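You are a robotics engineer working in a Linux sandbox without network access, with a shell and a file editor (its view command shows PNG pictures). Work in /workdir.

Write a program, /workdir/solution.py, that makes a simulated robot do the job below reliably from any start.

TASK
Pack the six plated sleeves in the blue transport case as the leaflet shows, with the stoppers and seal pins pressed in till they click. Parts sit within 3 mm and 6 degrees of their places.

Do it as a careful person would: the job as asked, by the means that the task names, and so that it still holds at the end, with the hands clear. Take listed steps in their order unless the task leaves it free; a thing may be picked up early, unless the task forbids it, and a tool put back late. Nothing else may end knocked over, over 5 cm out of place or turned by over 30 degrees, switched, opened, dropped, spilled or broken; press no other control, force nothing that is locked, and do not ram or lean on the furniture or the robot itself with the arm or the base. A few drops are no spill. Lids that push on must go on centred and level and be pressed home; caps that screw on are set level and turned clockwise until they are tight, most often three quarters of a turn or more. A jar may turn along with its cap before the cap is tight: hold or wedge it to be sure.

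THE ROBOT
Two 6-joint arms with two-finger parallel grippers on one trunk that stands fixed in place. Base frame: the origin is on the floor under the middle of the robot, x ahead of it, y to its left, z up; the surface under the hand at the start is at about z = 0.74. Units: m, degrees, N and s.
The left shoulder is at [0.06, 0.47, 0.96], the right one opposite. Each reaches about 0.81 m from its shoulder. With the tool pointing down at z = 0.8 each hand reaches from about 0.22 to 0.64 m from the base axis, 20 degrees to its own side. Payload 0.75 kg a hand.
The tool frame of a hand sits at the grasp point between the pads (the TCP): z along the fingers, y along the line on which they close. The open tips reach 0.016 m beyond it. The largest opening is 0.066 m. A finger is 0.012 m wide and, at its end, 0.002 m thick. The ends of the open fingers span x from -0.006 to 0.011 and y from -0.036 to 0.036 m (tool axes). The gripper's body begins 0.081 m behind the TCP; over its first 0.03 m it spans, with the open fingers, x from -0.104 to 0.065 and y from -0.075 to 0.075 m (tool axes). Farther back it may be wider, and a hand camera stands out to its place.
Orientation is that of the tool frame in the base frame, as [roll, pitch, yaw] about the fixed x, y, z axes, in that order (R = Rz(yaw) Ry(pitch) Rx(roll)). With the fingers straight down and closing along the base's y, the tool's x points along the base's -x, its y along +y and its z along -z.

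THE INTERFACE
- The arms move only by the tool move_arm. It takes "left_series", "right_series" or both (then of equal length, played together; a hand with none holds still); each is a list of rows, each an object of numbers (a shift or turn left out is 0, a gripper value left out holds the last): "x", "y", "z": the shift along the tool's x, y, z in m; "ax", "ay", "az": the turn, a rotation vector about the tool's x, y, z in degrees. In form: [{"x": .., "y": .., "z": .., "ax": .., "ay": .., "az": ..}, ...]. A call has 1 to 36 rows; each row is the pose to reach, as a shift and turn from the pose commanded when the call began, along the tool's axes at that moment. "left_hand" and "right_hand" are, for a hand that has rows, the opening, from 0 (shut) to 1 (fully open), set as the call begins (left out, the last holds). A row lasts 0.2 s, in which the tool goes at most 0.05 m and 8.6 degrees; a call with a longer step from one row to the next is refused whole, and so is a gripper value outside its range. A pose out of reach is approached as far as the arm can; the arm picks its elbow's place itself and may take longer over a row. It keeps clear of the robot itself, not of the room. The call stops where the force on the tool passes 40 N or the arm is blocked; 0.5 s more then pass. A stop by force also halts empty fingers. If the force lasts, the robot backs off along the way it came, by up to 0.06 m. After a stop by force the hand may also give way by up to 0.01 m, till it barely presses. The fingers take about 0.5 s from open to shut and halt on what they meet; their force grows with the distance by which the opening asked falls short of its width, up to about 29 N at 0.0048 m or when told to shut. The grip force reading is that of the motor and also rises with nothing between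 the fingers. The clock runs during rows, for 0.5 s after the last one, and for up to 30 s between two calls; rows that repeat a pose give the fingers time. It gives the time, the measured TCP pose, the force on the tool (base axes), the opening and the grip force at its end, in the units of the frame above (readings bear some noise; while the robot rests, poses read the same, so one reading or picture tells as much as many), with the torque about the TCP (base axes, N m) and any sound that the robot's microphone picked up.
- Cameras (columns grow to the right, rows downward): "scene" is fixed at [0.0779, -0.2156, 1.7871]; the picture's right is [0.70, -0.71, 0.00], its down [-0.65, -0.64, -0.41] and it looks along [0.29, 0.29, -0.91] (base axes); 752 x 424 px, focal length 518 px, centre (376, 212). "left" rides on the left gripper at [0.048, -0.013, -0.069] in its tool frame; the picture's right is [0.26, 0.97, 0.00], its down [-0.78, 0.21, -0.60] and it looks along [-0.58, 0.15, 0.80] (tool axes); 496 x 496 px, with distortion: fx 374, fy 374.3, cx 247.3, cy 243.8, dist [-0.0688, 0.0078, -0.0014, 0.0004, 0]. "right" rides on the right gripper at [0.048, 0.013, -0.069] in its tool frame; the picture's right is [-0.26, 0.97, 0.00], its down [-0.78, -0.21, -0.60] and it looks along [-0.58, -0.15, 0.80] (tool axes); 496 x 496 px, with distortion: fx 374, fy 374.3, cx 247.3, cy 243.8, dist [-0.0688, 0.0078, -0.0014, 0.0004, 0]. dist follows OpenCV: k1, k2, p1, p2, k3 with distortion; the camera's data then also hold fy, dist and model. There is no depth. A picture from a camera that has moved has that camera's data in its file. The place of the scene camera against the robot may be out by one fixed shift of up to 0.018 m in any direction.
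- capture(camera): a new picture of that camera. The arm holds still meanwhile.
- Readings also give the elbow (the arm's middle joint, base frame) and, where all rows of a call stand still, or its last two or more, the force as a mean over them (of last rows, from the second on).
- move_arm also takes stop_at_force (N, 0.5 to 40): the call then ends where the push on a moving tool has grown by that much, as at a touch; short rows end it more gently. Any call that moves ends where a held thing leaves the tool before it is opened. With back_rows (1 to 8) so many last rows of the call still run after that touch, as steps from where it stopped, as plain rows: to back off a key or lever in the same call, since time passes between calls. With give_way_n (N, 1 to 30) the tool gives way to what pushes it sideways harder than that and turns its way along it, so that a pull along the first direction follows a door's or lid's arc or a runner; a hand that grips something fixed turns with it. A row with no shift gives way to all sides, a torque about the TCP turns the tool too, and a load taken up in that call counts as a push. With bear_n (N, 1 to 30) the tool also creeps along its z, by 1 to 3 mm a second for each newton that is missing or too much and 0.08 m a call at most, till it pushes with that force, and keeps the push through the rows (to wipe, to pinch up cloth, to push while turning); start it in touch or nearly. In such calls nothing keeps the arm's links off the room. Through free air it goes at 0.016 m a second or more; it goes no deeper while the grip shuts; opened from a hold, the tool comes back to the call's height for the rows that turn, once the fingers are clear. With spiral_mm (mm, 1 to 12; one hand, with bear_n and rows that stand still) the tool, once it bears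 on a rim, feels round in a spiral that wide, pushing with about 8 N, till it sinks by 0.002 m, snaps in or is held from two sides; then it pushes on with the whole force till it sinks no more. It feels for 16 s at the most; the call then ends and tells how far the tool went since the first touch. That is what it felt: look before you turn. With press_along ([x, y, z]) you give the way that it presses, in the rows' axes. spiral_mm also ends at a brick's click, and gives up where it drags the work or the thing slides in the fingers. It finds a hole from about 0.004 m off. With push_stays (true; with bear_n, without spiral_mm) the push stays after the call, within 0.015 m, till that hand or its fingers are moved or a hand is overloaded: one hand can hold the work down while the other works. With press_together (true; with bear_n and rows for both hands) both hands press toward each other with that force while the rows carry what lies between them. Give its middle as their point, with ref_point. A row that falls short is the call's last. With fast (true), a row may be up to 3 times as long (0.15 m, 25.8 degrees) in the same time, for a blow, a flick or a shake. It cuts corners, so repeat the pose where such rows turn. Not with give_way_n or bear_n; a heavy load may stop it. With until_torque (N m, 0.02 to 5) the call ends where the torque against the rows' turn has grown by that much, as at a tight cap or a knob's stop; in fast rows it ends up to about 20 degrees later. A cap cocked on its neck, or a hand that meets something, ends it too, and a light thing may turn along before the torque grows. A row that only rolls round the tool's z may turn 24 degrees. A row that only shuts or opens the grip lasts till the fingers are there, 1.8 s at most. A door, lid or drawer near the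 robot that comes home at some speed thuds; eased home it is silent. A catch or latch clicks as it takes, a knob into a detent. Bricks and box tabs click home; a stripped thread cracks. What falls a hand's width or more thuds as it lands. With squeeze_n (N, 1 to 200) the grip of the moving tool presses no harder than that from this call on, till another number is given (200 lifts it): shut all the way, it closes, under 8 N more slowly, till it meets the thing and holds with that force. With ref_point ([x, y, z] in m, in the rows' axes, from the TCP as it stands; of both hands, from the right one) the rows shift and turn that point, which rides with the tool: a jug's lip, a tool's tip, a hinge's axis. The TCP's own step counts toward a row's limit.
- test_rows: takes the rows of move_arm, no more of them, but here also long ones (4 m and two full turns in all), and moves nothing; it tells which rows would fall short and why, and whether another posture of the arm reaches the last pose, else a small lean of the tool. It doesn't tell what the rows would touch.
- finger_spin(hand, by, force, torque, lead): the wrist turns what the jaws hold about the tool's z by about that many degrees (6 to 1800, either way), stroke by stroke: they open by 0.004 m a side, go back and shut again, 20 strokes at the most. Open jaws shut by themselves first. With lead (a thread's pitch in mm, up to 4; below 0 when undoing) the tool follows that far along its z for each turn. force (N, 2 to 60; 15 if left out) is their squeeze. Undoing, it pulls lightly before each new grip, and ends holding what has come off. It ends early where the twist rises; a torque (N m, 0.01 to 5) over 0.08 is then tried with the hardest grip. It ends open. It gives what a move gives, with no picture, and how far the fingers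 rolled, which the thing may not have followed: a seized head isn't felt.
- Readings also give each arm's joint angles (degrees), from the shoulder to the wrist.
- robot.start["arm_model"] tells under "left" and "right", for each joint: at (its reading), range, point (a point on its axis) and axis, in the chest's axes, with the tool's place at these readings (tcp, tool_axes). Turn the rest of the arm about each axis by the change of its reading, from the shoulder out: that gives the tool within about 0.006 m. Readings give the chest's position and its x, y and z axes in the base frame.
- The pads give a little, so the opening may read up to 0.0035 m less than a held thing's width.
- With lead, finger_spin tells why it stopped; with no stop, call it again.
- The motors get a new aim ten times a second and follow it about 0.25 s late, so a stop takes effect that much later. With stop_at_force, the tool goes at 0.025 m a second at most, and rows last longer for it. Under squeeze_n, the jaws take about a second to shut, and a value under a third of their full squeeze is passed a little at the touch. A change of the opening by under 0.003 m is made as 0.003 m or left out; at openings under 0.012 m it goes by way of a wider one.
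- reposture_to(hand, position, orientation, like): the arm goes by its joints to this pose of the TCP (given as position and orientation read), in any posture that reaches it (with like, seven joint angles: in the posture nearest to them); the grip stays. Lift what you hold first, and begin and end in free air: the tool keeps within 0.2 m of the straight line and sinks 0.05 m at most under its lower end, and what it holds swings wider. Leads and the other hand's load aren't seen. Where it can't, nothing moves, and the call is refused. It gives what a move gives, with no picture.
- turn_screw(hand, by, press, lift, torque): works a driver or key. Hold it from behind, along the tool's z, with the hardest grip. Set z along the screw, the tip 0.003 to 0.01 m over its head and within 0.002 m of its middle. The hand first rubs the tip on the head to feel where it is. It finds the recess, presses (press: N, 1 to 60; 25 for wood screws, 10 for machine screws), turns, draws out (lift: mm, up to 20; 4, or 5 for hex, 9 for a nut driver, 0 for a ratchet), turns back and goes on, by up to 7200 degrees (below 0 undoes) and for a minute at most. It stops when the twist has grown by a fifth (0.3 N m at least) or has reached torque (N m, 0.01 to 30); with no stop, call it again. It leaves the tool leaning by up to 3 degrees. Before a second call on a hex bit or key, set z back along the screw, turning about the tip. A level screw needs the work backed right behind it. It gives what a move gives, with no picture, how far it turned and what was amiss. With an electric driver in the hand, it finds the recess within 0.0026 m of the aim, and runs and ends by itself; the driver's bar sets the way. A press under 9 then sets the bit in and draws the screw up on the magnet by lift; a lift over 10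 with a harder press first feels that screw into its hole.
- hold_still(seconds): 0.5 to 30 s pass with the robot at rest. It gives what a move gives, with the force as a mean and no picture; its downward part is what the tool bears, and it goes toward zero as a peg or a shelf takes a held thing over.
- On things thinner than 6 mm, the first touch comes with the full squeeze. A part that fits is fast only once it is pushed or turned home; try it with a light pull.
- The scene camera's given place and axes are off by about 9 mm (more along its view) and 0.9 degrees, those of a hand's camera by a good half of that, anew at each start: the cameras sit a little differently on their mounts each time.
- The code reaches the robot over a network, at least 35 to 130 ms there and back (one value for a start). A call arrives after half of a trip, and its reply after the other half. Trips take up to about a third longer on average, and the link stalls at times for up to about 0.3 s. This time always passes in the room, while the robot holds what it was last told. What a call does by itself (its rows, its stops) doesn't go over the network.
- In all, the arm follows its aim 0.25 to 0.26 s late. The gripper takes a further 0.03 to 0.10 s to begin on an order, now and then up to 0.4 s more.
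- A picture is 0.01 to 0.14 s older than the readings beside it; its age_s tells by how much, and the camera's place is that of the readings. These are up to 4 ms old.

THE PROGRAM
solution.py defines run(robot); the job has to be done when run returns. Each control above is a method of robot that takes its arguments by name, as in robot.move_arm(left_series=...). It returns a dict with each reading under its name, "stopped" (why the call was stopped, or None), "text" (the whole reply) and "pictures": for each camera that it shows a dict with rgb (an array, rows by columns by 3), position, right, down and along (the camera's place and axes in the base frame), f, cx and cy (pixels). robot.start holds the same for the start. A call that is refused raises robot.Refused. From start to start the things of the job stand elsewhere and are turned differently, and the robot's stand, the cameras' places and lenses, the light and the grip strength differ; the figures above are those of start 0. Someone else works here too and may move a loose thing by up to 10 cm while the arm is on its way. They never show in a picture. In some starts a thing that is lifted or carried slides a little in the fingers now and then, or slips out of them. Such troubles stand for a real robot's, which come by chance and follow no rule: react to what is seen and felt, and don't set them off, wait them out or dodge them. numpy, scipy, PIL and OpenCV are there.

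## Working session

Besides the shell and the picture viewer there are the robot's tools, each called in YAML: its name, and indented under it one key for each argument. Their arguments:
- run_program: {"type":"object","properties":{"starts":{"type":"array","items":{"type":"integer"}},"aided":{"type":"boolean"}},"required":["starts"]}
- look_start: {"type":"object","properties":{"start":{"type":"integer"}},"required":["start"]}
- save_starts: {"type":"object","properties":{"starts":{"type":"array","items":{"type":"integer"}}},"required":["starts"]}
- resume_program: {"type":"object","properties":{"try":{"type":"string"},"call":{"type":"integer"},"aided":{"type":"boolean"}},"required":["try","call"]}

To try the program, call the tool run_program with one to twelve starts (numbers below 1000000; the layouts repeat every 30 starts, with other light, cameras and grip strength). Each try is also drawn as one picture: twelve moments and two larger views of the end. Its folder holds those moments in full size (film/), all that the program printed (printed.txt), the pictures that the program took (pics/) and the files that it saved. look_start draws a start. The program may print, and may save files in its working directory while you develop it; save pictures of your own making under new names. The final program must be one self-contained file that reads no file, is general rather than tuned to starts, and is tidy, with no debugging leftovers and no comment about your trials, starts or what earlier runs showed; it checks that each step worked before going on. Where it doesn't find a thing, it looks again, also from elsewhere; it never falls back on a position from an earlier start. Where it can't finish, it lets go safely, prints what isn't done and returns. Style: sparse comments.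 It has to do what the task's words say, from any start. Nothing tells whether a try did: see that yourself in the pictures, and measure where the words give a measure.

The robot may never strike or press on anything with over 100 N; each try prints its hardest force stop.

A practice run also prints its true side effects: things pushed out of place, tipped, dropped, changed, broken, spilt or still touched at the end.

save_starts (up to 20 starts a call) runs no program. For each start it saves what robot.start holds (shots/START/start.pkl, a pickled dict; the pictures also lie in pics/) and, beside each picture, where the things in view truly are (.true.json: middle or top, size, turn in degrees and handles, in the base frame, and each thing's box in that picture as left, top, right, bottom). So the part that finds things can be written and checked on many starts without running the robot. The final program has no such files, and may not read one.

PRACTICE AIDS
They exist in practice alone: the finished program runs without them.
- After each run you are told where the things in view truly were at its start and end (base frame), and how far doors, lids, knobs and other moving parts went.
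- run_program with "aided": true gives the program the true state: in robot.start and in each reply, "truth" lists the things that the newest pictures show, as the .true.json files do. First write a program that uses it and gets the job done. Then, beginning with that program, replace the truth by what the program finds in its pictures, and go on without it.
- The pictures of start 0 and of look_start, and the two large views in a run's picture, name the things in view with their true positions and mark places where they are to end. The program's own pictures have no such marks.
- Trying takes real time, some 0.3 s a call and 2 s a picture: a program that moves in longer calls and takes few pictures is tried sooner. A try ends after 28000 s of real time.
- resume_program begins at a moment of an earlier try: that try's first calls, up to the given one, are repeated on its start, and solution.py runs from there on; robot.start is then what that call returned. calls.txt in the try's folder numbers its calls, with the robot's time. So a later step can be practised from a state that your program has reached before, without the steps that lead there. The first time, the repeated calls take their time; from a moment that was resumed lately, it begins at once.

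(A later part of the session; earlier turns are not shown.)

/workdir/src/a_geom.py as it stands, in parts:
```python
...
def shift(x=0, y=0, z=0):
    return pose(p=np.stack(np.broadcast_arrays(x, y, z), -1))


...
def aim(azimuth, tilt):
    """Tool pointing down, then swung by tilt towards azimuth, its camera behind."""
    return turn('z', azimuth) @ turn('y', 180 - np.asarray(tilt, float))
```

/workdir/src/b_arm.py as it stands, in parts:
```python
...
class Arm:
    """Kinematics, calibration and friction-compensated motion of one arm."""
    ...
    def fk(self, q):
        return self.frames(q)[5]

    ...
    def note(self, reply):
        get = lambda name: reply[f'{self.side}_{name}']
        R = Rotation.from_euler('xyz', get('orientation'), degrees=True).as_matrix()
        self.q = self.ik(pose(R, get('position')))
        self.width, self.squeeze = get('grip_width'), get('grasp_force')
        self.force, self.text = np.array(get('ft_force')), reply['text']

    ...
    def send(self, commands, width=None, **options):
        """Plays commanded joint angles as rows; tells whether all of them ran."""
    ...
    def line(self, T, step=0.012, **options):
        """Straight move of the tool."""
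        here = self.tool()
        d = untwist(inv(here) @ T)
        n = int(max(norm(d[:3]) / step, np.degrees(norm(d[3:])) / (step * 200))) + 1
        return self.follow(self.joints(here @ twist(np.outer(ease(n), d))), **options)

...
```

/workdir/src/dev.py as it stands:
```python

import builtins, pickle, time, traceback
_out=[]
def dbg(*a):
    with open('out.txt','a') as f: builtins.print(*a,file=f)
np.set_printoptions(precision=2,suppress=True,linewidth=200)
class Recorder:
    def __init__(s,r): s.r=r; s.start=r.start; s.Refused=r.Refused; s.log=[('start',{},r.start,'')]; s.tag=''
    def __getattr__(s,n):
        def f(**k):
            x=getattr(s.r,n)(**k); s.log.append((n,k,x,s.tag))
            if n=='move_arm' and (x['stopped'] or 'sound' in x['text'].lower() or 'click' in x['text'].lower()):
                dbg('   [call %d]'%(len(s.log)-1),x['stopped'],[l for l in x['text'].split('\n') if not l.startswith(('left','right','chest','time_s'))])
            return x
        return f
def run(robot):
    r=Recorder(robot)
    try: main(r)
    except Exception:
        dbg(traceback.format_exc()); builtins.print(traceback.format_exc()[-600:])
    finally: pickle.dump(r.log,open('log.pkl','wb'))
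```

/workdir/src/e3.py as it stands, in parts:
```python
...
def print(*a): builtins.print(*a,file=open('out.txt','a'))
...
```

```bash
cd /workdir; cat $(ls -d runs/* | tail -1)/out.txt
```

```text
left [-51.63  15.08  71.07  -0.03  94.76 -51.42] [51.6, 15.1, 0.0, 71.0, 0.0, 94.8, 51.4] 11.230024572850274
arrive [ 0.91  0.05 -0.4 ] settle 6 [-0.49  0.85  0.6 ] nudge 6 [-0.29  0.71 -0.06] [ 0.67  0.43 -0.07] down [ 0.71  2.51 -0.06] [-0.99  0.41 -0.56]
arrive [-1.5   1.09  3.4 ] settle 4 [-0.5   0.39  0.4 ] nudge 6 [-0.06  0.48 -0.87] [ 0.08 -0.82 -0.46] down [-0.06 -0.32  3.73] [0.44 0.28 0.33]
arrive [ 0.67 -0.21  2.2 ] settle 6 [-0.83  0.39 -3.3 ] nudge 6 [-0.55 -0.68 -0.01] [ 0.38 -0.05  0.09] down [-0.85 -0.08 -0.01] [-0.25  0.72  0.19]
arrive [0.24 0.14 2.  ] settle 6 [ 0.34  1.34 -1.5 ] nudge 4 [ 0.    0.36 -0.42] [-0.39 -0.35  0.1 ] down [-2.    1.56 -0.92] [-0.9   0.26 -1.02]
arrive [0.29 0.09 3.4 ] settle 6 [ 0.79  0.09 -1.6 ] nudge 6 [ 0.43 -0.43 -1.72] [-0.06  0.69  0.07] down [ 2.33  0.67 -0.12] [ 0.23 -0.53  0.78]
arrive [ 1.95 -3.06  2.3 ] settle 6 [-0.05 -0.66 -1.6 ] nudge 4 [-0.39 -0.17 -0.87] [-0.07 -0.58 -0.31] down [0.41 1.23 1.93] [ 1.51 -0.27  1.23]
arrive [ 0.54 -0.58  1.1 ] settle 3 [-0.06 -0.28 -0.8 ] nudge 6 [ 1.75 -0.82  1.  ] [ 0.06  0.09 -0.11] down [-0.75  1.58 -1.5 ] [0.05 1.08 0.7 ]
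arrive [0.57 0.83 1.1 ] settle 2 [-0.03  0.03 -0.6 ] nudge 6 [ 1.49 -0.14 -0.39] [-0.22 -0.76 -0.08] down [-0.71 -1.04 -2.69] [-0.51 -1.04  0.11]
arrive [0.83 0.32 2.4 ] settle 6 [ 0.33  0.52 -1.3 ] nudge 6 [-0.51  0.17  1.79] [-0.74  0.1  -0.06] down [-0.41 -1.33  0.09] [ 0.39 -0.93 -1.21]
arrive [-0.17 -1.47  0.9 ] settle 4 [ 0.13 -0.37 -0.9 ] nudge 5 [ 0.05  0.08 -0.29] [ 0.19 -0.06 -0.02] down [2.15 0.68 1.41] [ 0.35 -1.12  1.71]
[[-0.03 -1.67  0.15  0.13 -0.52  0.11]
 [ 0.18 -0.37  0.85  0.26 -0.14  0.03]]
right [51.78 15.35 78.73  0.04 86.84 51.58] [51.8, 15.4, 0.0, 78.7, 0.0, 86.8, 51.5] 11.216448525320631
arrive [0.08 1.19 1.4 ] settle 6 [ 0.58 -0.01 -1.  ] nudge 6 [-0.05 -0.63 -1.21] [-0.53 -0.48 -0.26] down [-0.45  0.07 -0.31] [ 0.25 -0.03 -0.51]
arrive [0.09 0.23 0.  ] settle 0 [0.09 0.23 0.  ] nudge 5 [ 0.34  0.4  -0.96] [-0.12 -0.19 -0.24] down [ 0.14  0.3  -1.46] [-0.86 -0.8   1.54]
arrive [-0.13 -1.39 -0.7 ] settle 6 [ 1.07 -0.19 -0.2 ] nudge 3 [-0.1   0.18  0.03] [ 0.32 -0.13  0.38] down [ 0.5  -0.52  1.13] [-0.6  -0.82 -1.67]
arrive [0.77 0.6  1.1 ] settle 1 [-0.33 -0.   -0.5 ] nudge 6 [-0.68 -0.04 -1.62] [-0.13 -0.22  0.2 ] down [ 0.32  0.06 -0.72] [1.02 0.16 1.48]
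arrive [1.5  0.69 2.  ] settle 6 [ 0.   -0.11 -1.3 ] nudge 6 [-1.75 -1.   -0.51] [-1.3   0.72 -0.31] down [0.75 0.1  0.69] [-1.55 -0.5  -0.61]
arrive [ 1.1   1.03 -4.4 ] settle 6 [ 0.1  -0.47 -0.6 ] nudge 6 [-1.18 -0.5  -3.36] [-0.94  1.1  -0.1 ] down [1.92 0.6  0.54] [0.92 0.1  0.64]
arrive [2.01 0.49 3.6 ] settle 6 [-0.09  0.59  0.5 ] nudge 6 [-0.32  0.1  -1.07] [ 0.51 -0.97 -0.24] down [ 0.38 -2.5   0.13] [1.48 2.4  3.93]
arrive [-0.86 -0.28  0.4 ] settle 6 [ 0.54  0.42 -1.4 ] nudge 3 [ 0.38 -0.08 -0.85] [0.03 0.19 0.37] down [ 0.38  0.82 -0.25] [0.48 0.82 0.35]
arrive [0.39 1.18 1.6 ] settle 3 [-0.01  0.38 -0.5 ] nudge 6 [0.03 0.15 0.3 ] [-1.08  0.5  -0.32] down [ 1.23  0.55 -1.1 ] [1.13 1.85 1.7 ]
arrive [1.62 0.53 0.7 ] settle 2 [ 0.02  0.03 -0.9 ] nudge 6 [ 0.22 -0.6  -0.15] [ 0.31 -0.77  0.  ] down [-0.88 -2.    0.05] [-2.48 -1.   -1.25]
[[-0.34 -1.3   0.17  0.07 -0.56 -0.4 ]
 [-0.12  0.05  0.61  0.1  -0.24 -0.66]]
```

```bash
cd /workdir; cat > src/e5.py <<'E'
def main(robot):
    A=Arm(robot,'left')
    A.line(shift(.45,.15,.9)@aim(-40,10),.04); A.send([A.command]*5)
    c0=A.command.copy(); q0=A.q.copy(); dbg(q0, c0-q0)
    for j,st in((0,.05),(1,.15),(2,.1),(3,.06),(4,.06)):
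        out=[]
        for k in list(range(1,17))+list(range(15,-9,-1))+[-4,0]:
            c=c0.copy(); c[j]+=k*st; A.send([c]); out.append(A.q-q0)
        out=np.array(out); dbg('joint',j,'step',st,' '.join('%.2f'%v for v in out[:,j])); dbg('   others sd',out.std(0))
    for j in(0,1,2,4):
      for d in(3,-3):
        c=A.command.copy(); c[j]+=d; A.send([c]); o=[(c-A.q)[j]]
        for k in range(4): A.send([c]); o.append((c-A.q)[j])
        dbg('creep',j,d,np.array(o))
    for j in(0,1,2,4):
      for d in(3,-3):
        c=A.command.copy(); c[j]+=d; A.send(list(np.linspace(A.command,c,16))); o=[(c-A.q)[j]]
        for k in range(3): A.send([c]); o.append((c-A.q)[j])
        dbg('slow',j,d,np.array(o))
    amp=np.array([.2,.9,.55,.2,.2,.2]); rng=np.random.default_rng(0)
    for k in range(10):
        c=c0+rng.normal(0,.3,6); env=np.linspace(1.6,.3,14)*(-1)**np.arange(14)
        A.send([c+amp*e for e in env for _ in range(2)]+[c]); dbg('dither',c-A.q,(A.fk(c)-A.fk(A.q))[:3,3]*1000)
E
cat src/a_geom.py src/b_arm.py src/e5.py src/dev.py > solution.py
```

```text
(no output)
```

run_program:
  starts: [11]

```text
start 11: the program ran to its end; ended at 317 s after 294 calls; force stops 0; side effects: none; picture: runs/008_start11/film.png
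truly, at the start (base frame, m): transport case middle [0.458, -0.016, 0.76], turned -95.0 degrees; long divider middle [0.606, 0.255, 0.765], turned -98.0 degrees; short divider middle [0.537, 0.266, 0.765], turned -98.0 degrees; short divider middle [0.572, 0.261, 0.765], turned -98.0 degrees; plated sleeve middle [0.456, 0.325, 0.769], turned -43.0 degrees; plated sleeve middle [0.36, 0.095, 0.769], turned 162.0 degrees; plated sleeve middle [0.726, 0.264, 0.769], turned 46.0 degrees; plated sleeve middle [0.422, 0.232, 0.769], turned -102.0 degrees; plated sleeve middle [0.462, 0.138, 0.769], turned 171.0 degrees; plated sleeve middle [0.297, 0.071, 0.769], turned -151.0 degrees; clear hood middle [0.601, -0.315, 0.784], turned -91.0 degrees; green stopper middle [0.604, 0.002, 0.753], turned 172.0 degrees; green stopper middle [0.505, -0.328, 0.753], turned 19.0 degrees; green stopper middle [0.348, -0.16, 0.753], turned -74.0 degrees; green stopper middle [0.41, -0.211, 0.753], turned -58.0 degrees; green stopper middle [0.579, 0.127, 0.753], turned -41.0 degrees
truly, at the end (base frame, m): transport case middle [0.458, -0.016, 0.76], turned -95.0 degrees; long divider middle [0.606, 0.255, 0.765], turned -98.0 degrees; short divider middle [0.537, 0.266, 0.765], turned -98.0 degrees; short divider middle [0.572, 0.261, 0.765], turned -98.0 degrees; plated sleeve middle [0.456, 0.325, 0.769], turned -43.0 degrees; plated sleeve middle [0.36, 0.095, 0.769], turned 162.0 degrees; plated sleeve middle [0.726, 0.264, 0.769], turned 46.0 degrees; plated sleeve middle [0.422, 0.232, 0.769], turned -102.0 degrees; plated sleeve middle [0.462, 0.138, 0.769], turned 171.0 degrees; plated sleeve middle [0.297, 0.071, 0.769], turned -151.0 degrees; clear hood middle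 [0.601, -0.315, 0.784], turned -91.0 degrees; green stopper middle [0.604, 0.002, 0.753], turned 172.0 degrees; green stopper middle [0.505, -0.328, 0.753], turned 19.0 degrees; green stopper middle [0.348, -0.16, 0.753], turned -74.0 degrees; green stopper middle [0.41, -0.211, 0.753], turned -58.0 degrees; green stopper middle [0.579, 0.127, 0.753], turned -41.0 degrees
```

```bash
cd /workdir; cat $(ls -d runs/* | tail -1)/out.txt
```

```text
[-39.47  27.12  84.    -0.32  60.18   0.68] [ 0.35  0.04  0.21  0.04 -0.9   0.26]
joint 0 step 0.05 0.17 0.19 0.26 0.32 0.40 0.46 0.47 0.47 0.57 0.54 0.55 0.60 0.61 0.71 0.97 0.98 0.98 0.98 0.97 0.97 0.89 0.84 0.82 0.84 0.84 0.84 0.83 0.82 0.82 0.81 0.65 0.52 0.41 0.40 0.39 0.28 0.27 0.15 0.15 -0.02 -0.02 0.03
   others sd [0.3  0.12 0.09 0.1  0.17 0.2 ]
joint 1 step 0.15 0.55 0.55 0.56 0.76 0.83 1.04 1.23 1.62 1.63 1.63 1.78 2.04 2.13 2.34 2.50 2.51 2.49 2.58 2.55 2.55 2.55 2.53 2.57 2.56 2.53 2.52 2.46 2.48 2.38 2.35 2.34 1.81 1.78 1.68 1.56 1.38 1.24 1.21 1.00 0.74 0.73 0.71
   others sd [0.08 0.71 0.14 0.11 0.16 0.12]
joint 2 step 0.1 -0.15 -0.15 -0.10 -0.09 0.22 0.25 0.34 0.26 0.68 0.71 0.71 0.74 0.80 1.07 1.10 1.39 1.34 1.34 1.35 1.34 1.19 1.10 1.07 1.05 0.93 0.72 0.64 0.69 0.60 0.40 0.16 -0.21 -0.20 -0.15 -0.15 -0.16 -0.28 -0.34 -0.26 -0.30 -0.35 -0.35
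   others sd [0.03 0.03 0.59 0.09 0.16 0.16]
joint 3 step 0.06 -0.07 -0.07 -0.05 -0.07 -0.07 -0.07 0.14 0.26 0.26 0.26 0.26 0.59 0.59 0.59 0.59 0.59 0.59 0.59 0.59 0.59 0.59 0.59 0.59 0.61 0.61 0.61 0.51 0.50 0.51 0.51 -0.20 -0.18 -0.18 -0.18 -0.20 -0.20 -0.20 -0.20 -0.18 -0.18 -0.18 -0.18
   others sd [0.02 0.04 0.08 0.34 0.08 0.12]
joint 4 step 0.06 -0.51 -0.52 -0.54 -0.16 -0.14 -0.14 -0.14 -0.16 -0.17 -0.17 0.20 0.22 0.22 0.21 0.21 0.45 0.45 0.49 0.50 0.52 0.53 0.55 0.57 0.45 0.46 0.49 -0.22 -0.23 -0.25 -0.26 -0.26 -0.25 -0.23 -0.23 -0.20 -0.18 -0.17 -0.15 -0.27 -0.23 -0.21 -0.19
   others sd [0.01 0.02 0.08 0.07 0.34 0.21]
creep 0 3 [-0.08 -0.12 -0.12 -0.11 -0.11]
creep 0 -3 [0.21 0.21 0.22 0.21 0.22]
creep 1 3 [0.32 0.29 0.27 0.28 0.27]
creep 1 -3 [-1.29 -1.19 -1.19 -1.17 -1.15]
creep 2 3 [0.79 0.56 0.63 0.59 0.57]
creep 2 -3 [-0.5  -0.46 -0.39 -0.36 -0.3 ]
creep 4 3 [-0.33 -0.36 -0.46 -0.52 -0.43]
creep 4 -3 [-0.99 -0.92 -0.96 -0.86 -0.93]
slow 0 3 [0.3  0.21 0.21 0.2 ]
slow 0 -3 [-0.3  -0.29 -0.29 -0.28]
slow 1 3 [0.18 0.17 0.16 0.16]
slow 1 -3 [-1.86 -1.85 -1.73 -1.73]
slow 2 3 [0.46 0.44 0.43 0.42]
slow 2 -3 [-0.22 -0.18 -0.11 -0.13]
slow 4 3 [-0.04 -0.07 -0.07 -0.09]
slow 4 -3 [-0.75 -0.76 -0.76 -0.75]
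dither [ 0.02 -0.58  0.18 -0.02 -0.56  0.24] [ 1.37 -0.97  4.43]
dither [ 0.01 -0.54  0.04 -0.07 -0.58 -0.1 ] [ 1.8  -1.6   4.81]
dither [ 0.01 -0.83  0.04  0.08 -0.47 -0.11] [ 2.04 -1.27  7.36]
dither [ 0.07 -0.96  0.46 -0.02 -0.57 -0.1 ] [ 0.89 -0.01  6.22]
dither [ 0.07 -0.76  0.52  0.15 -0.65 -0.13] [0.98 0.6  4.19]
dither [-0.16 -0.66  0.55  0.09 -0.68 -0.29] [-0.56 -1.02  3.21]
dither [-0.05 -0.78  0.71  0.29 -0.87 -0.09] [0.36 0.28 3.41]
dither [-0.09 -0.61  0.28  0.09 -0.68 -0.26] [ 0.95 -1.37  4.13]
dither [ 0.03 -0.85  0.05  0.12 -0.36  0.26] [ 2.02 -0.79  7.32]
dither [ 0.18 -0.57 -0.23  0.16 -0.26 -0.09] [ 3.48 -0.26  6.4 ]
```

```bash
cd /workdir; cat > an6.py <<'E'
exec(open('src/a_geom.py').read()); exec(open('src/b_arm.py').read())
import pickle; np.set_printoptions(precision=2,suppress=True,linewidth=200)
L=pickle.load(open('runs/008_start11/log.pkl','rb'))
class R: start=L[0][2]
A=Arm(R,'left')
Q=[]
for n,k,x,t in L[1:]:
    A.note(x); Q.append((A.q,np.array(x['left_position'])*1000,x['left_ft_force'],x['left_moment'],x['time_s']))
for a,b in((1,30),(169,200)):
  for i in range(a,b): print(i,Q[i][0]-Q[a][0],Q[i][1]-Q[a][1],Q[i][2],Q[i][3],round(Q[i][4]-Q[i-1][4],1))
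E
python3 an6.py
```

```text
1 [0. 0. 0. 0. 0. 0.] [0. 0. 0.] [-3.1, 1.7, 2.5] [0.2, 0.16, 0.01] 1.6
2 [ 0.17  0.06  0.04 -0.05 -0.1   0.29] [ 0.9  1.  -0.7] [-2.8, 2.4, 2.7] [0.22, 0.19, -0.01] 0.8
3 [ 0.19  0.07  0.05 -0.05 -0.11  0.31] [ 1.   1.1 -0.8] [-3.2, 2.4, 2.6] [0.17, 0.15, -0.01] 0.8
4 [ 0.26  0.21 -0.04 -0.06 -0.07  0.39] [ 1.5  1.5 -1.6] [-3.3, 2.2, 1.7] [0.21, 0.17, -0.01] 0.8
5 [ 0.32  0.17  0.04 -0.07 -0.21  0.46] [ 1.9  1.8 -1.6] [-5.5, 2.8, 1.2] [0.05, -0.01, 0.0] 0.8
6 [ 0.4   0.18 -0.02 -0.09 -0.16  0.54] [ 2.4  2.2 -1.4] [-5.3, 3.6, 0.8] [0.04, -0.01, 0.03] 0.8
7 [ 0.46  0.21 -0.06 -0.1  -0.14  0.6 ] [ 2.8  2.5 -1.4] [-4.6, 3.3, 0.3] [0.09, -0.04, -0.03] 0.8
8 [ 0.47  0.28 -0.03 -0.2  -0.14  0.56] [ 2.5  2.5 -2.2] [-5.1, 3.1, 1.1] [0.1, 0.04, -0.03] 0.7
9 [ 0.47  0.31 -0.08 -0.2  -0.13  0.56] [ 2.6  2.4 -2.2] [-5.7, 4.0, 0.9] [0.14, 0.03, -0.04] 0.8
10 [ 0.57  0.32 -0.1  -0.31 -0.12  0.62] [ 3.   2.8 -2.2] [-4.9, 3.1, 1.3] [0.07, -0.02, -0.02] 0.8
11 [ 0.54  0.39 -0.22  0.09 -0.37  0.1 ] [ 4.7  2.6 -2. ] [1.4, -0.5, 2.1] [0.14, 0.24, 0.03] 0.8
12 [ 0.55  0.38 -0.17  0.08 -0.51  0.1 ] [ 4.9  2.5 -2.1] [3.6, -2.6, 2.2] [0.11, 0.23, -0.02] 0.8
13 [ 0.6   0.36 -0.13  0.07 -0.54  0.16] [ 5.1  2.9 -2.2] [2.4, -3.5, 2.4] [0.15, 0.23, 0.02] 0.8
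14 [ 0.61  0.37 -0.09  0.07 -0.57  0.17] [ 5.1  3.  -2.4] [2.7, -2.5, 1.5] [0.15, 0.26, 0.02] 0.8
15 [ 0.71  0.3   0.08  0.07 -0.68  0.18] [ 5.3  4.  -2.7] [-1.5, 0.0, 1.4] [0.07, 0.15, 0.0] 0.8
16 [ 0.97  0.34  0.08 -0.05 -0.72  0.29] [ 6.5  5.4 -3. ] [-1.2, 0.9, 1.4] [0.13, 0.07, -0.01] 0.8
17 [ 0.98  0.34  0.08 -0.06 -0.72  0.31] [ 6.6  5.5 -3. ] [-1.3, 0.0, 0.9] [0.13, 0.12, -0.01] 0.8
18 [ 0.98  0.41 -0.02 -0.04 -0.58  0.19] [ 6.6  5.5 -3.1] [0.7, 0.6, 0.2] [0.07, -0.03, -0.03] 0.8
19 [ 0.98  0.39  0.03 -0.04 -0.61  0.2 ] [ 6.5  5.6 -3.2] [0.7, -0.3, 0.3] [0.06, 0.02, -0.02] 0.7
20 [ 0.97  0.39  0.04 -0.02 -0.63  0.08] [ 6.5  5.6 -3.3] [0.3, 0.4, 1.1] [0.07, 0.03, -0.04] 0.8
21 [ 0.97  0.35  0.05  0.12 -0.51 -0.09] [ 6.4  6.2 -3.1] [-7.1, 5.6, -0.4] [-0.21, -0.18, 0.01] 0.8
22 [ 0.89  0.35  0.01  0.11 -0.47 -0.07] [ 6.   5.6 -2.9] [-2.7, 2.8, -0.3] [-0.1, -0.04, 0.02] 0.8
23 [ 0.84  0.36  0.01  0.14 -0.48 -0.23] [ 5.8  5.3 -3. ] [-5.1, 4.9, 0.7] [-0.09, 0.0, 0.01] 0.8
24 [ 0.82  0.39 -0.03  0.14 -0.46 -0.25] [ 5.8  5.1 -3. ] [-6.3, 3.7, 0.4] [-0.09, 0.01, 0.01] 0.8
25 [ 0.84  0.44 -0.08 -0.16 -0.46  0.32] [ 5.5  4.4 -3.2] [-5.2, 4.5, 1.2] [0.04, -0.05, 0.02] 0.8
26 [ 0.84  0.44 -0.08 -0.16 -0.46  0.32] [ 5.5  4.4 -3.2] [-5.1, 4.4, 1.0] [-0.01, -0.07, -0.04] 0.8
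27 [ 0.84  0.47 -0.12 -0.16 -0.45  0.32] [ 5.6  4.3 -3.2] [-1.6, 1.0, 0.5] [0.0, -0.1, 0.01] 0.7
28 [ 0.83  0.46 -0.09 -0.16 -0.47  0.31] [ 5.5  4.3 -3.3] [-2.4, 0.4, 0.2] [0.01, -0.09, 0.0] 0.8
29 [ 0.82  0.47 -0.11 -0.16 -0.46  0.3 ] [ 5.5  4.2 -3.3] [-0.9, 2.4, 2.0] [0.1, 0.01, -0.01] 0.8
169 [0. 0. 0. 0. 0. 0.] [0. 0. 0.] [3.6, -2.2, 1.0] [0.13, 0.14, -0.03] 0.8
170 [ 0.   -0.03  0.04 -0.   -0.02  0.  ] [-0.1  0.1  0. ] [3.4, -2.6, -0.9] [0.05, 0.03, 0.01] 0.8
171 [ 0.   -0.02  0.05 -0.   -0.03  0.  ] [-0.1  0.1 -0.1] [4.9, -3.3, 1.6] [0.09, 0.06, -0.01] 0.8
172 [ 0.   -0.04  0.09 -0.   -0.05  0.  ] [-0.2  0.2 -0.1] [3.5, -3.0, 0.3] [0.1, 0.07, 0.0] 0.8
173 [ 0.02 -0.04  0.1   0.1   0.33  0.06] [-1.   1.4 -0.4] [-3.0, 2.0, -1.8] [-0.2, -0.16, 0.03] 0.7
174 [ 0.02 -0.05  0.1   0.1   0.35  0.06] [-1.   1.4 -0.3] [-1.6, 2.1, -1.4] [-0.17, -0.12, 0.01] 0.9
175 [ 0.01 -0.03  0.08  0.11  0.36  0.05] [-1.   1.3 -0.3] [2.0, -1.0, 0.0] [-0.1, 0.01, 0.0] 0.8
176 [ 0.02 -0.05  0.1   0.1   0.35  0.06] [-1.   1.4 -0.3] [2.5, -1.3, -0.7] [-0.04, 0.01, 0.04] 0.8
177 [ 0.02 -0.04  0.1   0.1   0.33  0.06] [-1.   1.4 -0.4] [3.6, -2.7, 0.2] [0.01, 0.13, 0.0] 0.8
178 [ 0.01 -0.05  0.13  0.11  0.32  0.05] [-1.1  1.4 -0.4] [2.7, -1.0, -0.5] [-0.08, -0.04, 0.02] 0.8
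179 [ 0.01 -0.05  0.13  0.11  0.32  0.05] [-1.1  1.4 -0.4] [1.9, -1.5, 0.1] [-0.08, 0.01, 0.03] 0.8
180 [-0.03 -0.05  0.06  0.    0.69  0.07] [-2.2  1.5 -0.2] [-1.0, 0.5, -0.6] [-0.06, -0.2, -0.03] 0.7
181 [-0.03 -0.06  0.05  0.    0.71  0.07] [-2.2  1.5 -0.1] [1.2, -0.8, -0.2] [-0.04, -0.13, -0.01] 0.8
182 [-0.03 -0.06  0.05  0.    0.71  0.07] [-2.2  1.5 -0.1] [1.4, -1.5, -0.2] [-0.04, -0.14, -0.03] 0.8
183 [-0.02 -0.07  0.07  0.    0.7   0.08] [-2.2  1.6 -0.1] [1.4, -1.4, -1.4] [-0.02, -0.08, 0.0] 0.8
184 [-0.02 -0.07  0.07  0.    0.7   0.08] [-2.2  1.6 -0.1] [0.8, -0.3, -0.7] [0.01, -0.13, 0.0] 0.8
185 [ 0.01 -0.07  0.13  0.18  0.94 -0.38] [-2.6  2.9 -0.5] [-2.1, 2.0, -2.2] [-0.23, -0.19, -0.01] 0.8
186 [ 0.01 -0.07  0.13  0.18  0.94 -0.38] [-2.6  2.9 -0.5] [-2.7, 2.8, -1.4] [-0.19, -0.16, -0.02] 0.8
187 [ 0.01 -0.06  0.07  0.18  0.98 -0.39] [-2.5  2.8 -0.4] [-3.2, 1.5, -1.4] [-0.18, -0.15, 0.01] 0.8
188 [ 0.01 -0.06  0.07  0.18  0.99 -0.39] [-2.5  2.8 -0.3] [-1.7, 2.5, -1.7] [-0.21, -0.18, 0.0] 0.8
189 [-0.01 -0.07  0.06  0.19  1.01 -0.4 ] [-2.6  2.7 -0.2] [1.6, -2.6, 1.2] [0.21, 0.16, -0.02] 0.8
190 [-0.01 -0.05  0.02  0.19  1.02 -0.41] [-2.5  2.6 -0.2] [-2.2, 1.7, -0.4] [0.09, 0.01, -0.02] 0.8
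191 [-0.01 -0.05  0.01  0.19  1.04 -0.41] [-2.5  2.6 -0.1] [-2.4, 2.0, -0.3] [0.1, 0.03, -0.01] 0.8
192 [-0.01 -0.03 -0.03  0.19  1.06 -0.41] [-2.4  2.5 -0.1] [-2.1, 1.0, -0.3] [0.07, -0.02, 0.0] 0.7
193 [-0.02 -0.07  0.03  0.18  0.94 -0.41] [-2.3  2.4  0. ] [-3.6, 3.4, -0.5] [0.03, -0.05, -0.05] 0.8
194 [ 0.01 -0.12  0.07  0.18  0.95 -0.38] [-2.3  2.7  0.2] [-3.0, 2.7, -1.1] [0.01, -0.05, -0.02] 0.8
195 [ 0.01 -0.1   0.02  0.18  0.98 -0.38] [-2.2  2.6  0.3] [-3.7, 2.7, -1.1] [0.01, -0.05, -0.01] 0.8
196 [-0.   -0.07 -0.01  0.17  0.28 -0.38] [-0.3  0.9  0.5] [4.1, -3.3, 1.7] [0.13, 0.17, 0.0] 0.8
197 [-0.   -0.06 -0.    0.17  0.26 -0.38] [-0.3  0.9  0.4] [3.7, -1.9, 1.3] [0.12, 0.07, 0.0] 0.8
198 [-0.   -0.05  0.    0.17  0.24 -0.38] [-0.3  0.9  0.3] [2.6, -2.4, 1.1] [0.1, 0.11, 0.05] 0.8
199 [-0.01 -0.07  0.03  0.17  0.23 -0.39] [-0.4  0.9  0.3] [-1.0, -0.1, -0.7] [0.05, 0.05, -0.03] 0.8
```

```bash
cd /workdir && ls && ls src runs && wc -l src/*.py && cat src/a_geom.py
```

```text
an1.py
an2.py
an3.py
an4.py
an5.py
an6.py
calib.pkl
pics
runs
sheet.py
shots
solution.py
src
start0
v
runs:
002_start1
004_start7
005_start11
005_start23
005_start8
006_start11
007_start11
008_start11

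src:
a_geom.py
b_arm.py
dev.py
e1.py
e2.py
e3.py
e4.py
e5.py
kin0.py
vis0.py
xlib.py
   94 src/a_geom.py
  176 src/b_arm.py
   21 src/dev.py
   28 src/e1.py
   24 src/e2.py
   32 src/e3.py
   18 src/e4.py
   23 src/e5.py
   21 src/kin0.py
   71 src/vis0.py
   39 src/xlib.py
  547 total
"""Packs the plated sleeves into the transport case, step by step as the leaflet shows."""
import cv2
import numpy as np
from scipy.optimize import least_squares
from scipy.spatial import ConvexHull
from scipy.spatial.transform import Rotation

TABLE = 0.74
MM = 0.001
norm = np.linalg.norm


class Trouble(Exception):
    """A step could not be done."""


# ---------------------------------------------------------------- geometry

def pose(R=np.eye(3), p=(0, 0, 0)):
    R, p = np.asarray(R, float), np.asarray(p, float)
    T = np.zeros(np.broadcast_shapes(R.shape[:-2], p.shape[:-1]) + (4, 4))
    T[..., :3, :3], T[..., :3, 3], T[..., 3, 3] = R, p, 1
    return T


def shift(x=0, y=0, z=0):
    return pose(p=np.stack(np.broadcast_arrays(x, y, z), -1))


def turn(axis, degrees):
    a = np.radians(degrees)
    i, j = {'x': (1, 2), 'y': (2, 0), 'z': (0, 1)}[axis]
    T = np.tile(np.eye(4), np.shape(a) + (1, 1))
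    T[..., i, i] = T[..., j, j] = np.cos(a)
    T[..., j, i], T[..., i, j] = np.sin(a), -np.sin(a)
    return T


def inv(T):
    R = np.swapaxes(T[..., :3, :3], -1, -2)
    return pose(R, -(R @ T[..., :3, 3:])[..., 0])


def apply(T, X):
    X = np.asarray(X, float)
    if X.ndim == 1:
        return T[..., :3, :3] @ X + T[..., :3, 3]
    return X @ np.swapaxes(T[..., :3, :3], -1, -2) + T[..., None, :3, 3]


def twist(x):
    x = np.asarray(x, float)
    return pose(Rotation.from_rotvec(x[..., 3:]).as_matrix(), x[..., :3])


def untwist(T):
    return np.concatenate([T[..., :3, 3], Rotation.from_matrix(T[..., :3, :3]).as_rotvec()], -1)


def adjoint(T):
    A = np.kron(np.eye(2), T[:3, :3])
    A[:3, 3:] = np.cross(T[:3, 3], T[:3, :3].T).T
    return A


def spread(mm, degrees):
    """Covariance of a pose from its standard deviations."""
    return np.diag(np.r_[np.broadcast_to(mm, 3) * MM, np.radians(np.broadcast_to(degrees, 3))] ** 2)


def on_table(x, y, yaw=0, z=0):
    return shift(x, y, TABLE + z) @ turn('z', yaw)


def yaw_of(T):
    return np.degrees(np.arctan2(T[..., 1, 0], T[..., 0, 0]))


def lean_of(T):
    return np.degrees(np.arccos(np.clip(T[..., 2, 2], -1, 1)))


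def wrap(degrees, period=360):
    return (degrees + period / 2) % period - period / 2


def grid(*axes):
    return [a.ravel() for a in np.meshgrid(*axes, indexing='ij')]


def aim(azimuth, tilt):
    """Tool pointing down, then swung by tilt towards azimuth, its camera behind."""
    return turn('z', azimuth) @ turn('y', 180 - np.asarray(tilt, float))
```

```bash
cd /workdir && cat src/b_arm.py src/dev.py
```

```text
# ---------------------------------------------------------------- arms

LIMITS = np.array([[-170, 170], [-60, 68], [20, 170], [-165, 165], [12, 122], [-170, 170]], float)
STIFFNESS = np.array([0.75, 2.0, 2.0, 0.43, 0.8, 0.2])
OPENING = 0.066


class Arm:
    """Kinematics, calibration and friction-compensated motion of one arm."""

    def __init__(self, robot, side):
        self.robot, self.side = robot, side
        self.sign = 1 if side == 'left' else -1
        model = robot.start['arm_model'][side]
        points = np.array(model['point'])
        self.shoulder = points[1] + robot.start['chest position']
        upper = points[3] - points[1]
        self.upper = norm(upper)
        self.crank = np.degrees(np.arctan2(norm(upper[:2]), upper[2])) - model['at'][1]
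        self.fore, self.hand = norm(points[5] - points[3]), norm(points[5] - model['tcp'])
        self.note(robot.start)
        self.given_mount = inv(self.fk(self.q)) @ camera_pose(robot.start['pictures'][side])
        self.calibrate(np.zeros(21))
        self.lag = np.array([[-0.2, -1.2, -0.3, -0.15, -0.4, -0.2], [0.2, 0.35, 0.7, 0.15, 0.1, 0.2]])
        self.resync()
        self.load = None

    def calibrate(self, x):
        self.offset, self.flex = x[:6], x[18:]
        self.mount = self.given_mount @ twist(x[6:12])
        self.base = shift(*self.shoulder) @ twist(x[12:18]) @ shift(*-self.shoulder)

    def frames(self, q):
        q = np.moveaxis(np.asarray(q, float), -1, 0)
        f1 = shift(*self.shoulder) @ turn('z', q[0])
        f2 = f1 @ turn('y', q[1] + self.crank)
        f3 = f2 @ shift(z=self.upper) @ turn('y', q[2] - self.crank - 90)
        f4 = f3 @ shift(self.fore) @ turn('x', q[3])
        f5 = f4 @ turn('y', q[4])
        return f1, f2, f3, f4, f5, f5 @ turn('x', q[5]) @ shift(self.hand) @ turn('y', 90)

    def fk(self, q):
        return self.frames(q)[5]

    def ik(self, T):
        w = T[..., :3, 3] - self.hand * T[..., :3, 2] - self.shoulder
        r, d = norm(w[..., :2], axis=-1), norm(w, axis=-1)
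        a, b = self.upper, self.fore
        bend = np.arccos(np.clip((d * d - a * a - b * b) / (2 * a * b), -1, 1))
        rise = np.arctan2(r, w[..., 2]) - np.arctan2(b * np.sin(bend), a + b * np.cos(bend))
        q1, q2, q3 = np.degrees([np.arctan2(w[..., 1], w[..., 0]), rise, bend])
        q2, q3 = q2 - self.crank, q3 + self.crank
        W = inv(turn('z', q1) @ turn('y', q2 + q3 - 90)) @ T @ turn('y', -90)
        wrist = np.degrees([np.arctan2(W[..., 1, 0], -W[..., 2, 0]), np.arccos(np.clip(W[..., 0, 0], -1, 1)),
                            np.arctan2(W[..., 0, 1], W[..., 0, 2])])
        return np.stack([q1, q2, q3, *wrist], -1)

    def sag(self, q):
        error = np.zeros(np.shape(q)) + self.offset
        pitch = np.radians(np.cumsum(np.asarray(q)[..., [1, 2, 4]], -1))
        error[..., [1, 2, 4]] += self.flex * (np.sin(pitch) - [0.5, 0.9, 0.2])
        return error

    def tool(self, q=None):
        q = self.q if q is None else q
        return self.base @ self.fk(q + self.sag(q))

    def joints(self, T):
        q = self.ik(inv(self.base) @ T)
        return q - self.sag(q - self.offset)

    def jacobian(self, q, point):
        """Motion of a point of the tool, in m and rad per rad."""
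        frames = self.frames(q)
        axes = np.array([f[:3, k] for f, k in zip(frames, (2, 1, 1, 0, 1, 2))])
        at = apply(frames[5], point)
        return np.vstack([np.cross(axes, at - np.array([f[:3, 3] for f in frames])).T, axes.T])

    @staticmethod
    def slack(q):
        return np.minimum(q - LIMITS[:, 0], LIMITS[:, 1] - q).min(-1)

    def note(self, reply):
        get = lambda name: reply[f'{self.side}_{name}']
        R = Rotation.from_euler('xyz', get('orientation'), degrees=True).as_matrix()
        self.q = self.ik(pose(R, get('position')))
        self.width, self.squeeze = get('grip_width'), get('grasp_force')
        self.force, self.text = np.array(get('ft_force')), reply['text']

    def resync(self):
        self.command = self.q + self.lag.mean(0) * 1.5

    def send(self, commands, width=None, **options):
        """Plays commanded joint angles as rows; tells whether all of them ran."""
        rows, last = [], self.command
        for q in commands:
            step = untwist(inv(self.fk(last)) @ self.fk(q))
            n = int(max(norm(step[:3]) / 0.044, np.degrees(norm(step[3:])) / 7.5, abs(q - last).max() / 12)) + 1
            rows += list(np.linspace(last, q, n + 1)[1:])
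            last = q
        if width is not None:
            options[f'{self.side}_hand'] = float(np.clip(width / OPENING, 0, 1))
        self.heard = ''
        while rows:
            steps = untwist(inv(self.fk(self.command)) @ self.fk(rows[:36]))
            steps[:, 3:] = np.degrees(steps[:, 3:])
            n = max(1, int(np.cumprod(norm(steps[:, 3:], axis=1) < 150).sum()))
            series = [dict(zip(('x', 'y', 'z', 'ax', 'ay', 'az'), s.tolist())) for s in steps[:n]]
            reply = self.robot.move_arm(**{f'{self.side}_series': series}, **options)
            self.note(reply)
            self.heard += reply['text']
            self.command, rows = rows[n - 1], rows[n:]
            if reply['stopped']:
                self.resync()
                return False
        return True

    def follow(self, path, rest=1, learn=True, **options):
        """Runs through joint angles, leading each joint by its friction lag."""
        before, last, lead = self.q, self.q, self.command - self.q
        commands, way = [], np.zeros(6)
        for q in path:
            moves = abs(q - last) > 0.03
            way = np.where(moves, np.sign(q - last), way)
            lead = np.where(moves, np.where(way > 0, self.lag[1], self.lag[0]), lead)
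            last = np.where(moves, q, last)
            commands.append(last + lead)
        done = self.send(commands + commands[-1:] * rest, **options)
        if done and learn:
            miss = np.where(way != 0, self.command - self.q - lead, 0)
            slid = (way * (self.q - before) > 0.08) | (abs(last - before) > 1) | (way * miss > 0)
            miss = np.clip(np.where(slid, miss, 0), -1, 1)
            self.lag += miss * np.where([way < 0, way > 0], 0.8, 0.35)
        return done

    def line(self, T, step=0.012, **options):
        """Straight move of the tool."""
        here = self.tool()
        d = untwist(inv(here) @ T)
        n = int(max(norm(d[:3]) / step, np.degrees(norm(d[3:])) / (step * 200))) + 1
        return self.follow(self.joints(here @ twist(np.outer(ease(n), d))), **options)

    def settle(self, T, point=(0, 0, 0.012), mm=(0.4, 0.4, 1.0), degrees=0.6, tries=6):
        """Nudges the joints till a point of the tool and its turn are where T has them."""
        scale = np.r_[np.array(mm) * MM, [np.radians(degrees)] * 3]
        for k in range(tries + 1):
            here = self.tool()
            error = np.r_[apply(T, point) - apply(here, point), untwist(T @ inv(here))[3:]] / scale
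            if abs(error).max() < 1 or k == tries:
                break
            J = self.jacobian(self.q, point) * np.radians(1) / scale[:, None]
            cost = np.array([8, 12, 8, 1, 1, 1.]) ** 2 / max(1, abs(error).max() / 3) ** 2
            dq = np.linalg.solve(J.T @ J + np.diag(cost), J.T @ error)
            idle = abs(dq) < [0.06, 0.1, 0.08, 0.04, 0.04, 0.1]
            dq = np.linalg.solve(J.T @ J + np.diag(cost + idle * 1e6), J.T @ error)
            if not self.follow([self.q + dq]):
                break
        return abs(error).max()

    def grip(self, width, **options):
        return self.send([self.command] * 2, width, **options)


def ease(n):
    """n or a few more fractions that rise gently from 0 to 1."""
    if n < 3:
        return np.arange(1, n + 1) / n
    speed = np.cumsum(np.r_[0.35, 0.7, np.ones(n - 1), 0.7, 0.35, 0.12])
    return speed / speed[-1]


def camera_pose(picture):
    axes = np.array([picture['right'], picture['down'], picture['along']]).T
    return pose(Rotation.from_matrix(axes).as_matrix(), picture['position'])


import builtins, pickle, time, traceback
_out=[]
def dbg(*a):
    with open('out.txt','a') as f: builtins.print(*a,file=f)
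np.set_printoptions(precision=2,suppress=True,linewidth=200)
class Recorder:
    def __init__(s,r): s.r=r; s.start=r.start; s.Refused=r.Refused; s.log=[('start',{},r.start,'')]; s.tag=''
    def __getattr__(s,n):
        def f(**k):
            x=getattr(s.r,n)(**k); s.log.append((n,k,x,s.tag))
            if n=='move_arm' and (x['stopped'] or 'sound' in x['text'].lower() or 'click' in x['text'].lower()):
                dbg('   [call %d]'%(len(s.log)-1),x['stopped'],[l for l in x['text'].split('\n') if not l.startswith(('left','right','chest','time_s'))])
            return x
        return f
def run(robot):
    r=Recorder(robot)
    try: main(r)
    except Exception:
        dbg(traceback.format_exc()); builtins.print(traceback.format_exc()[-600:])
    finally: pickle.dump(r.log,open('log.pkl','wb'))
```

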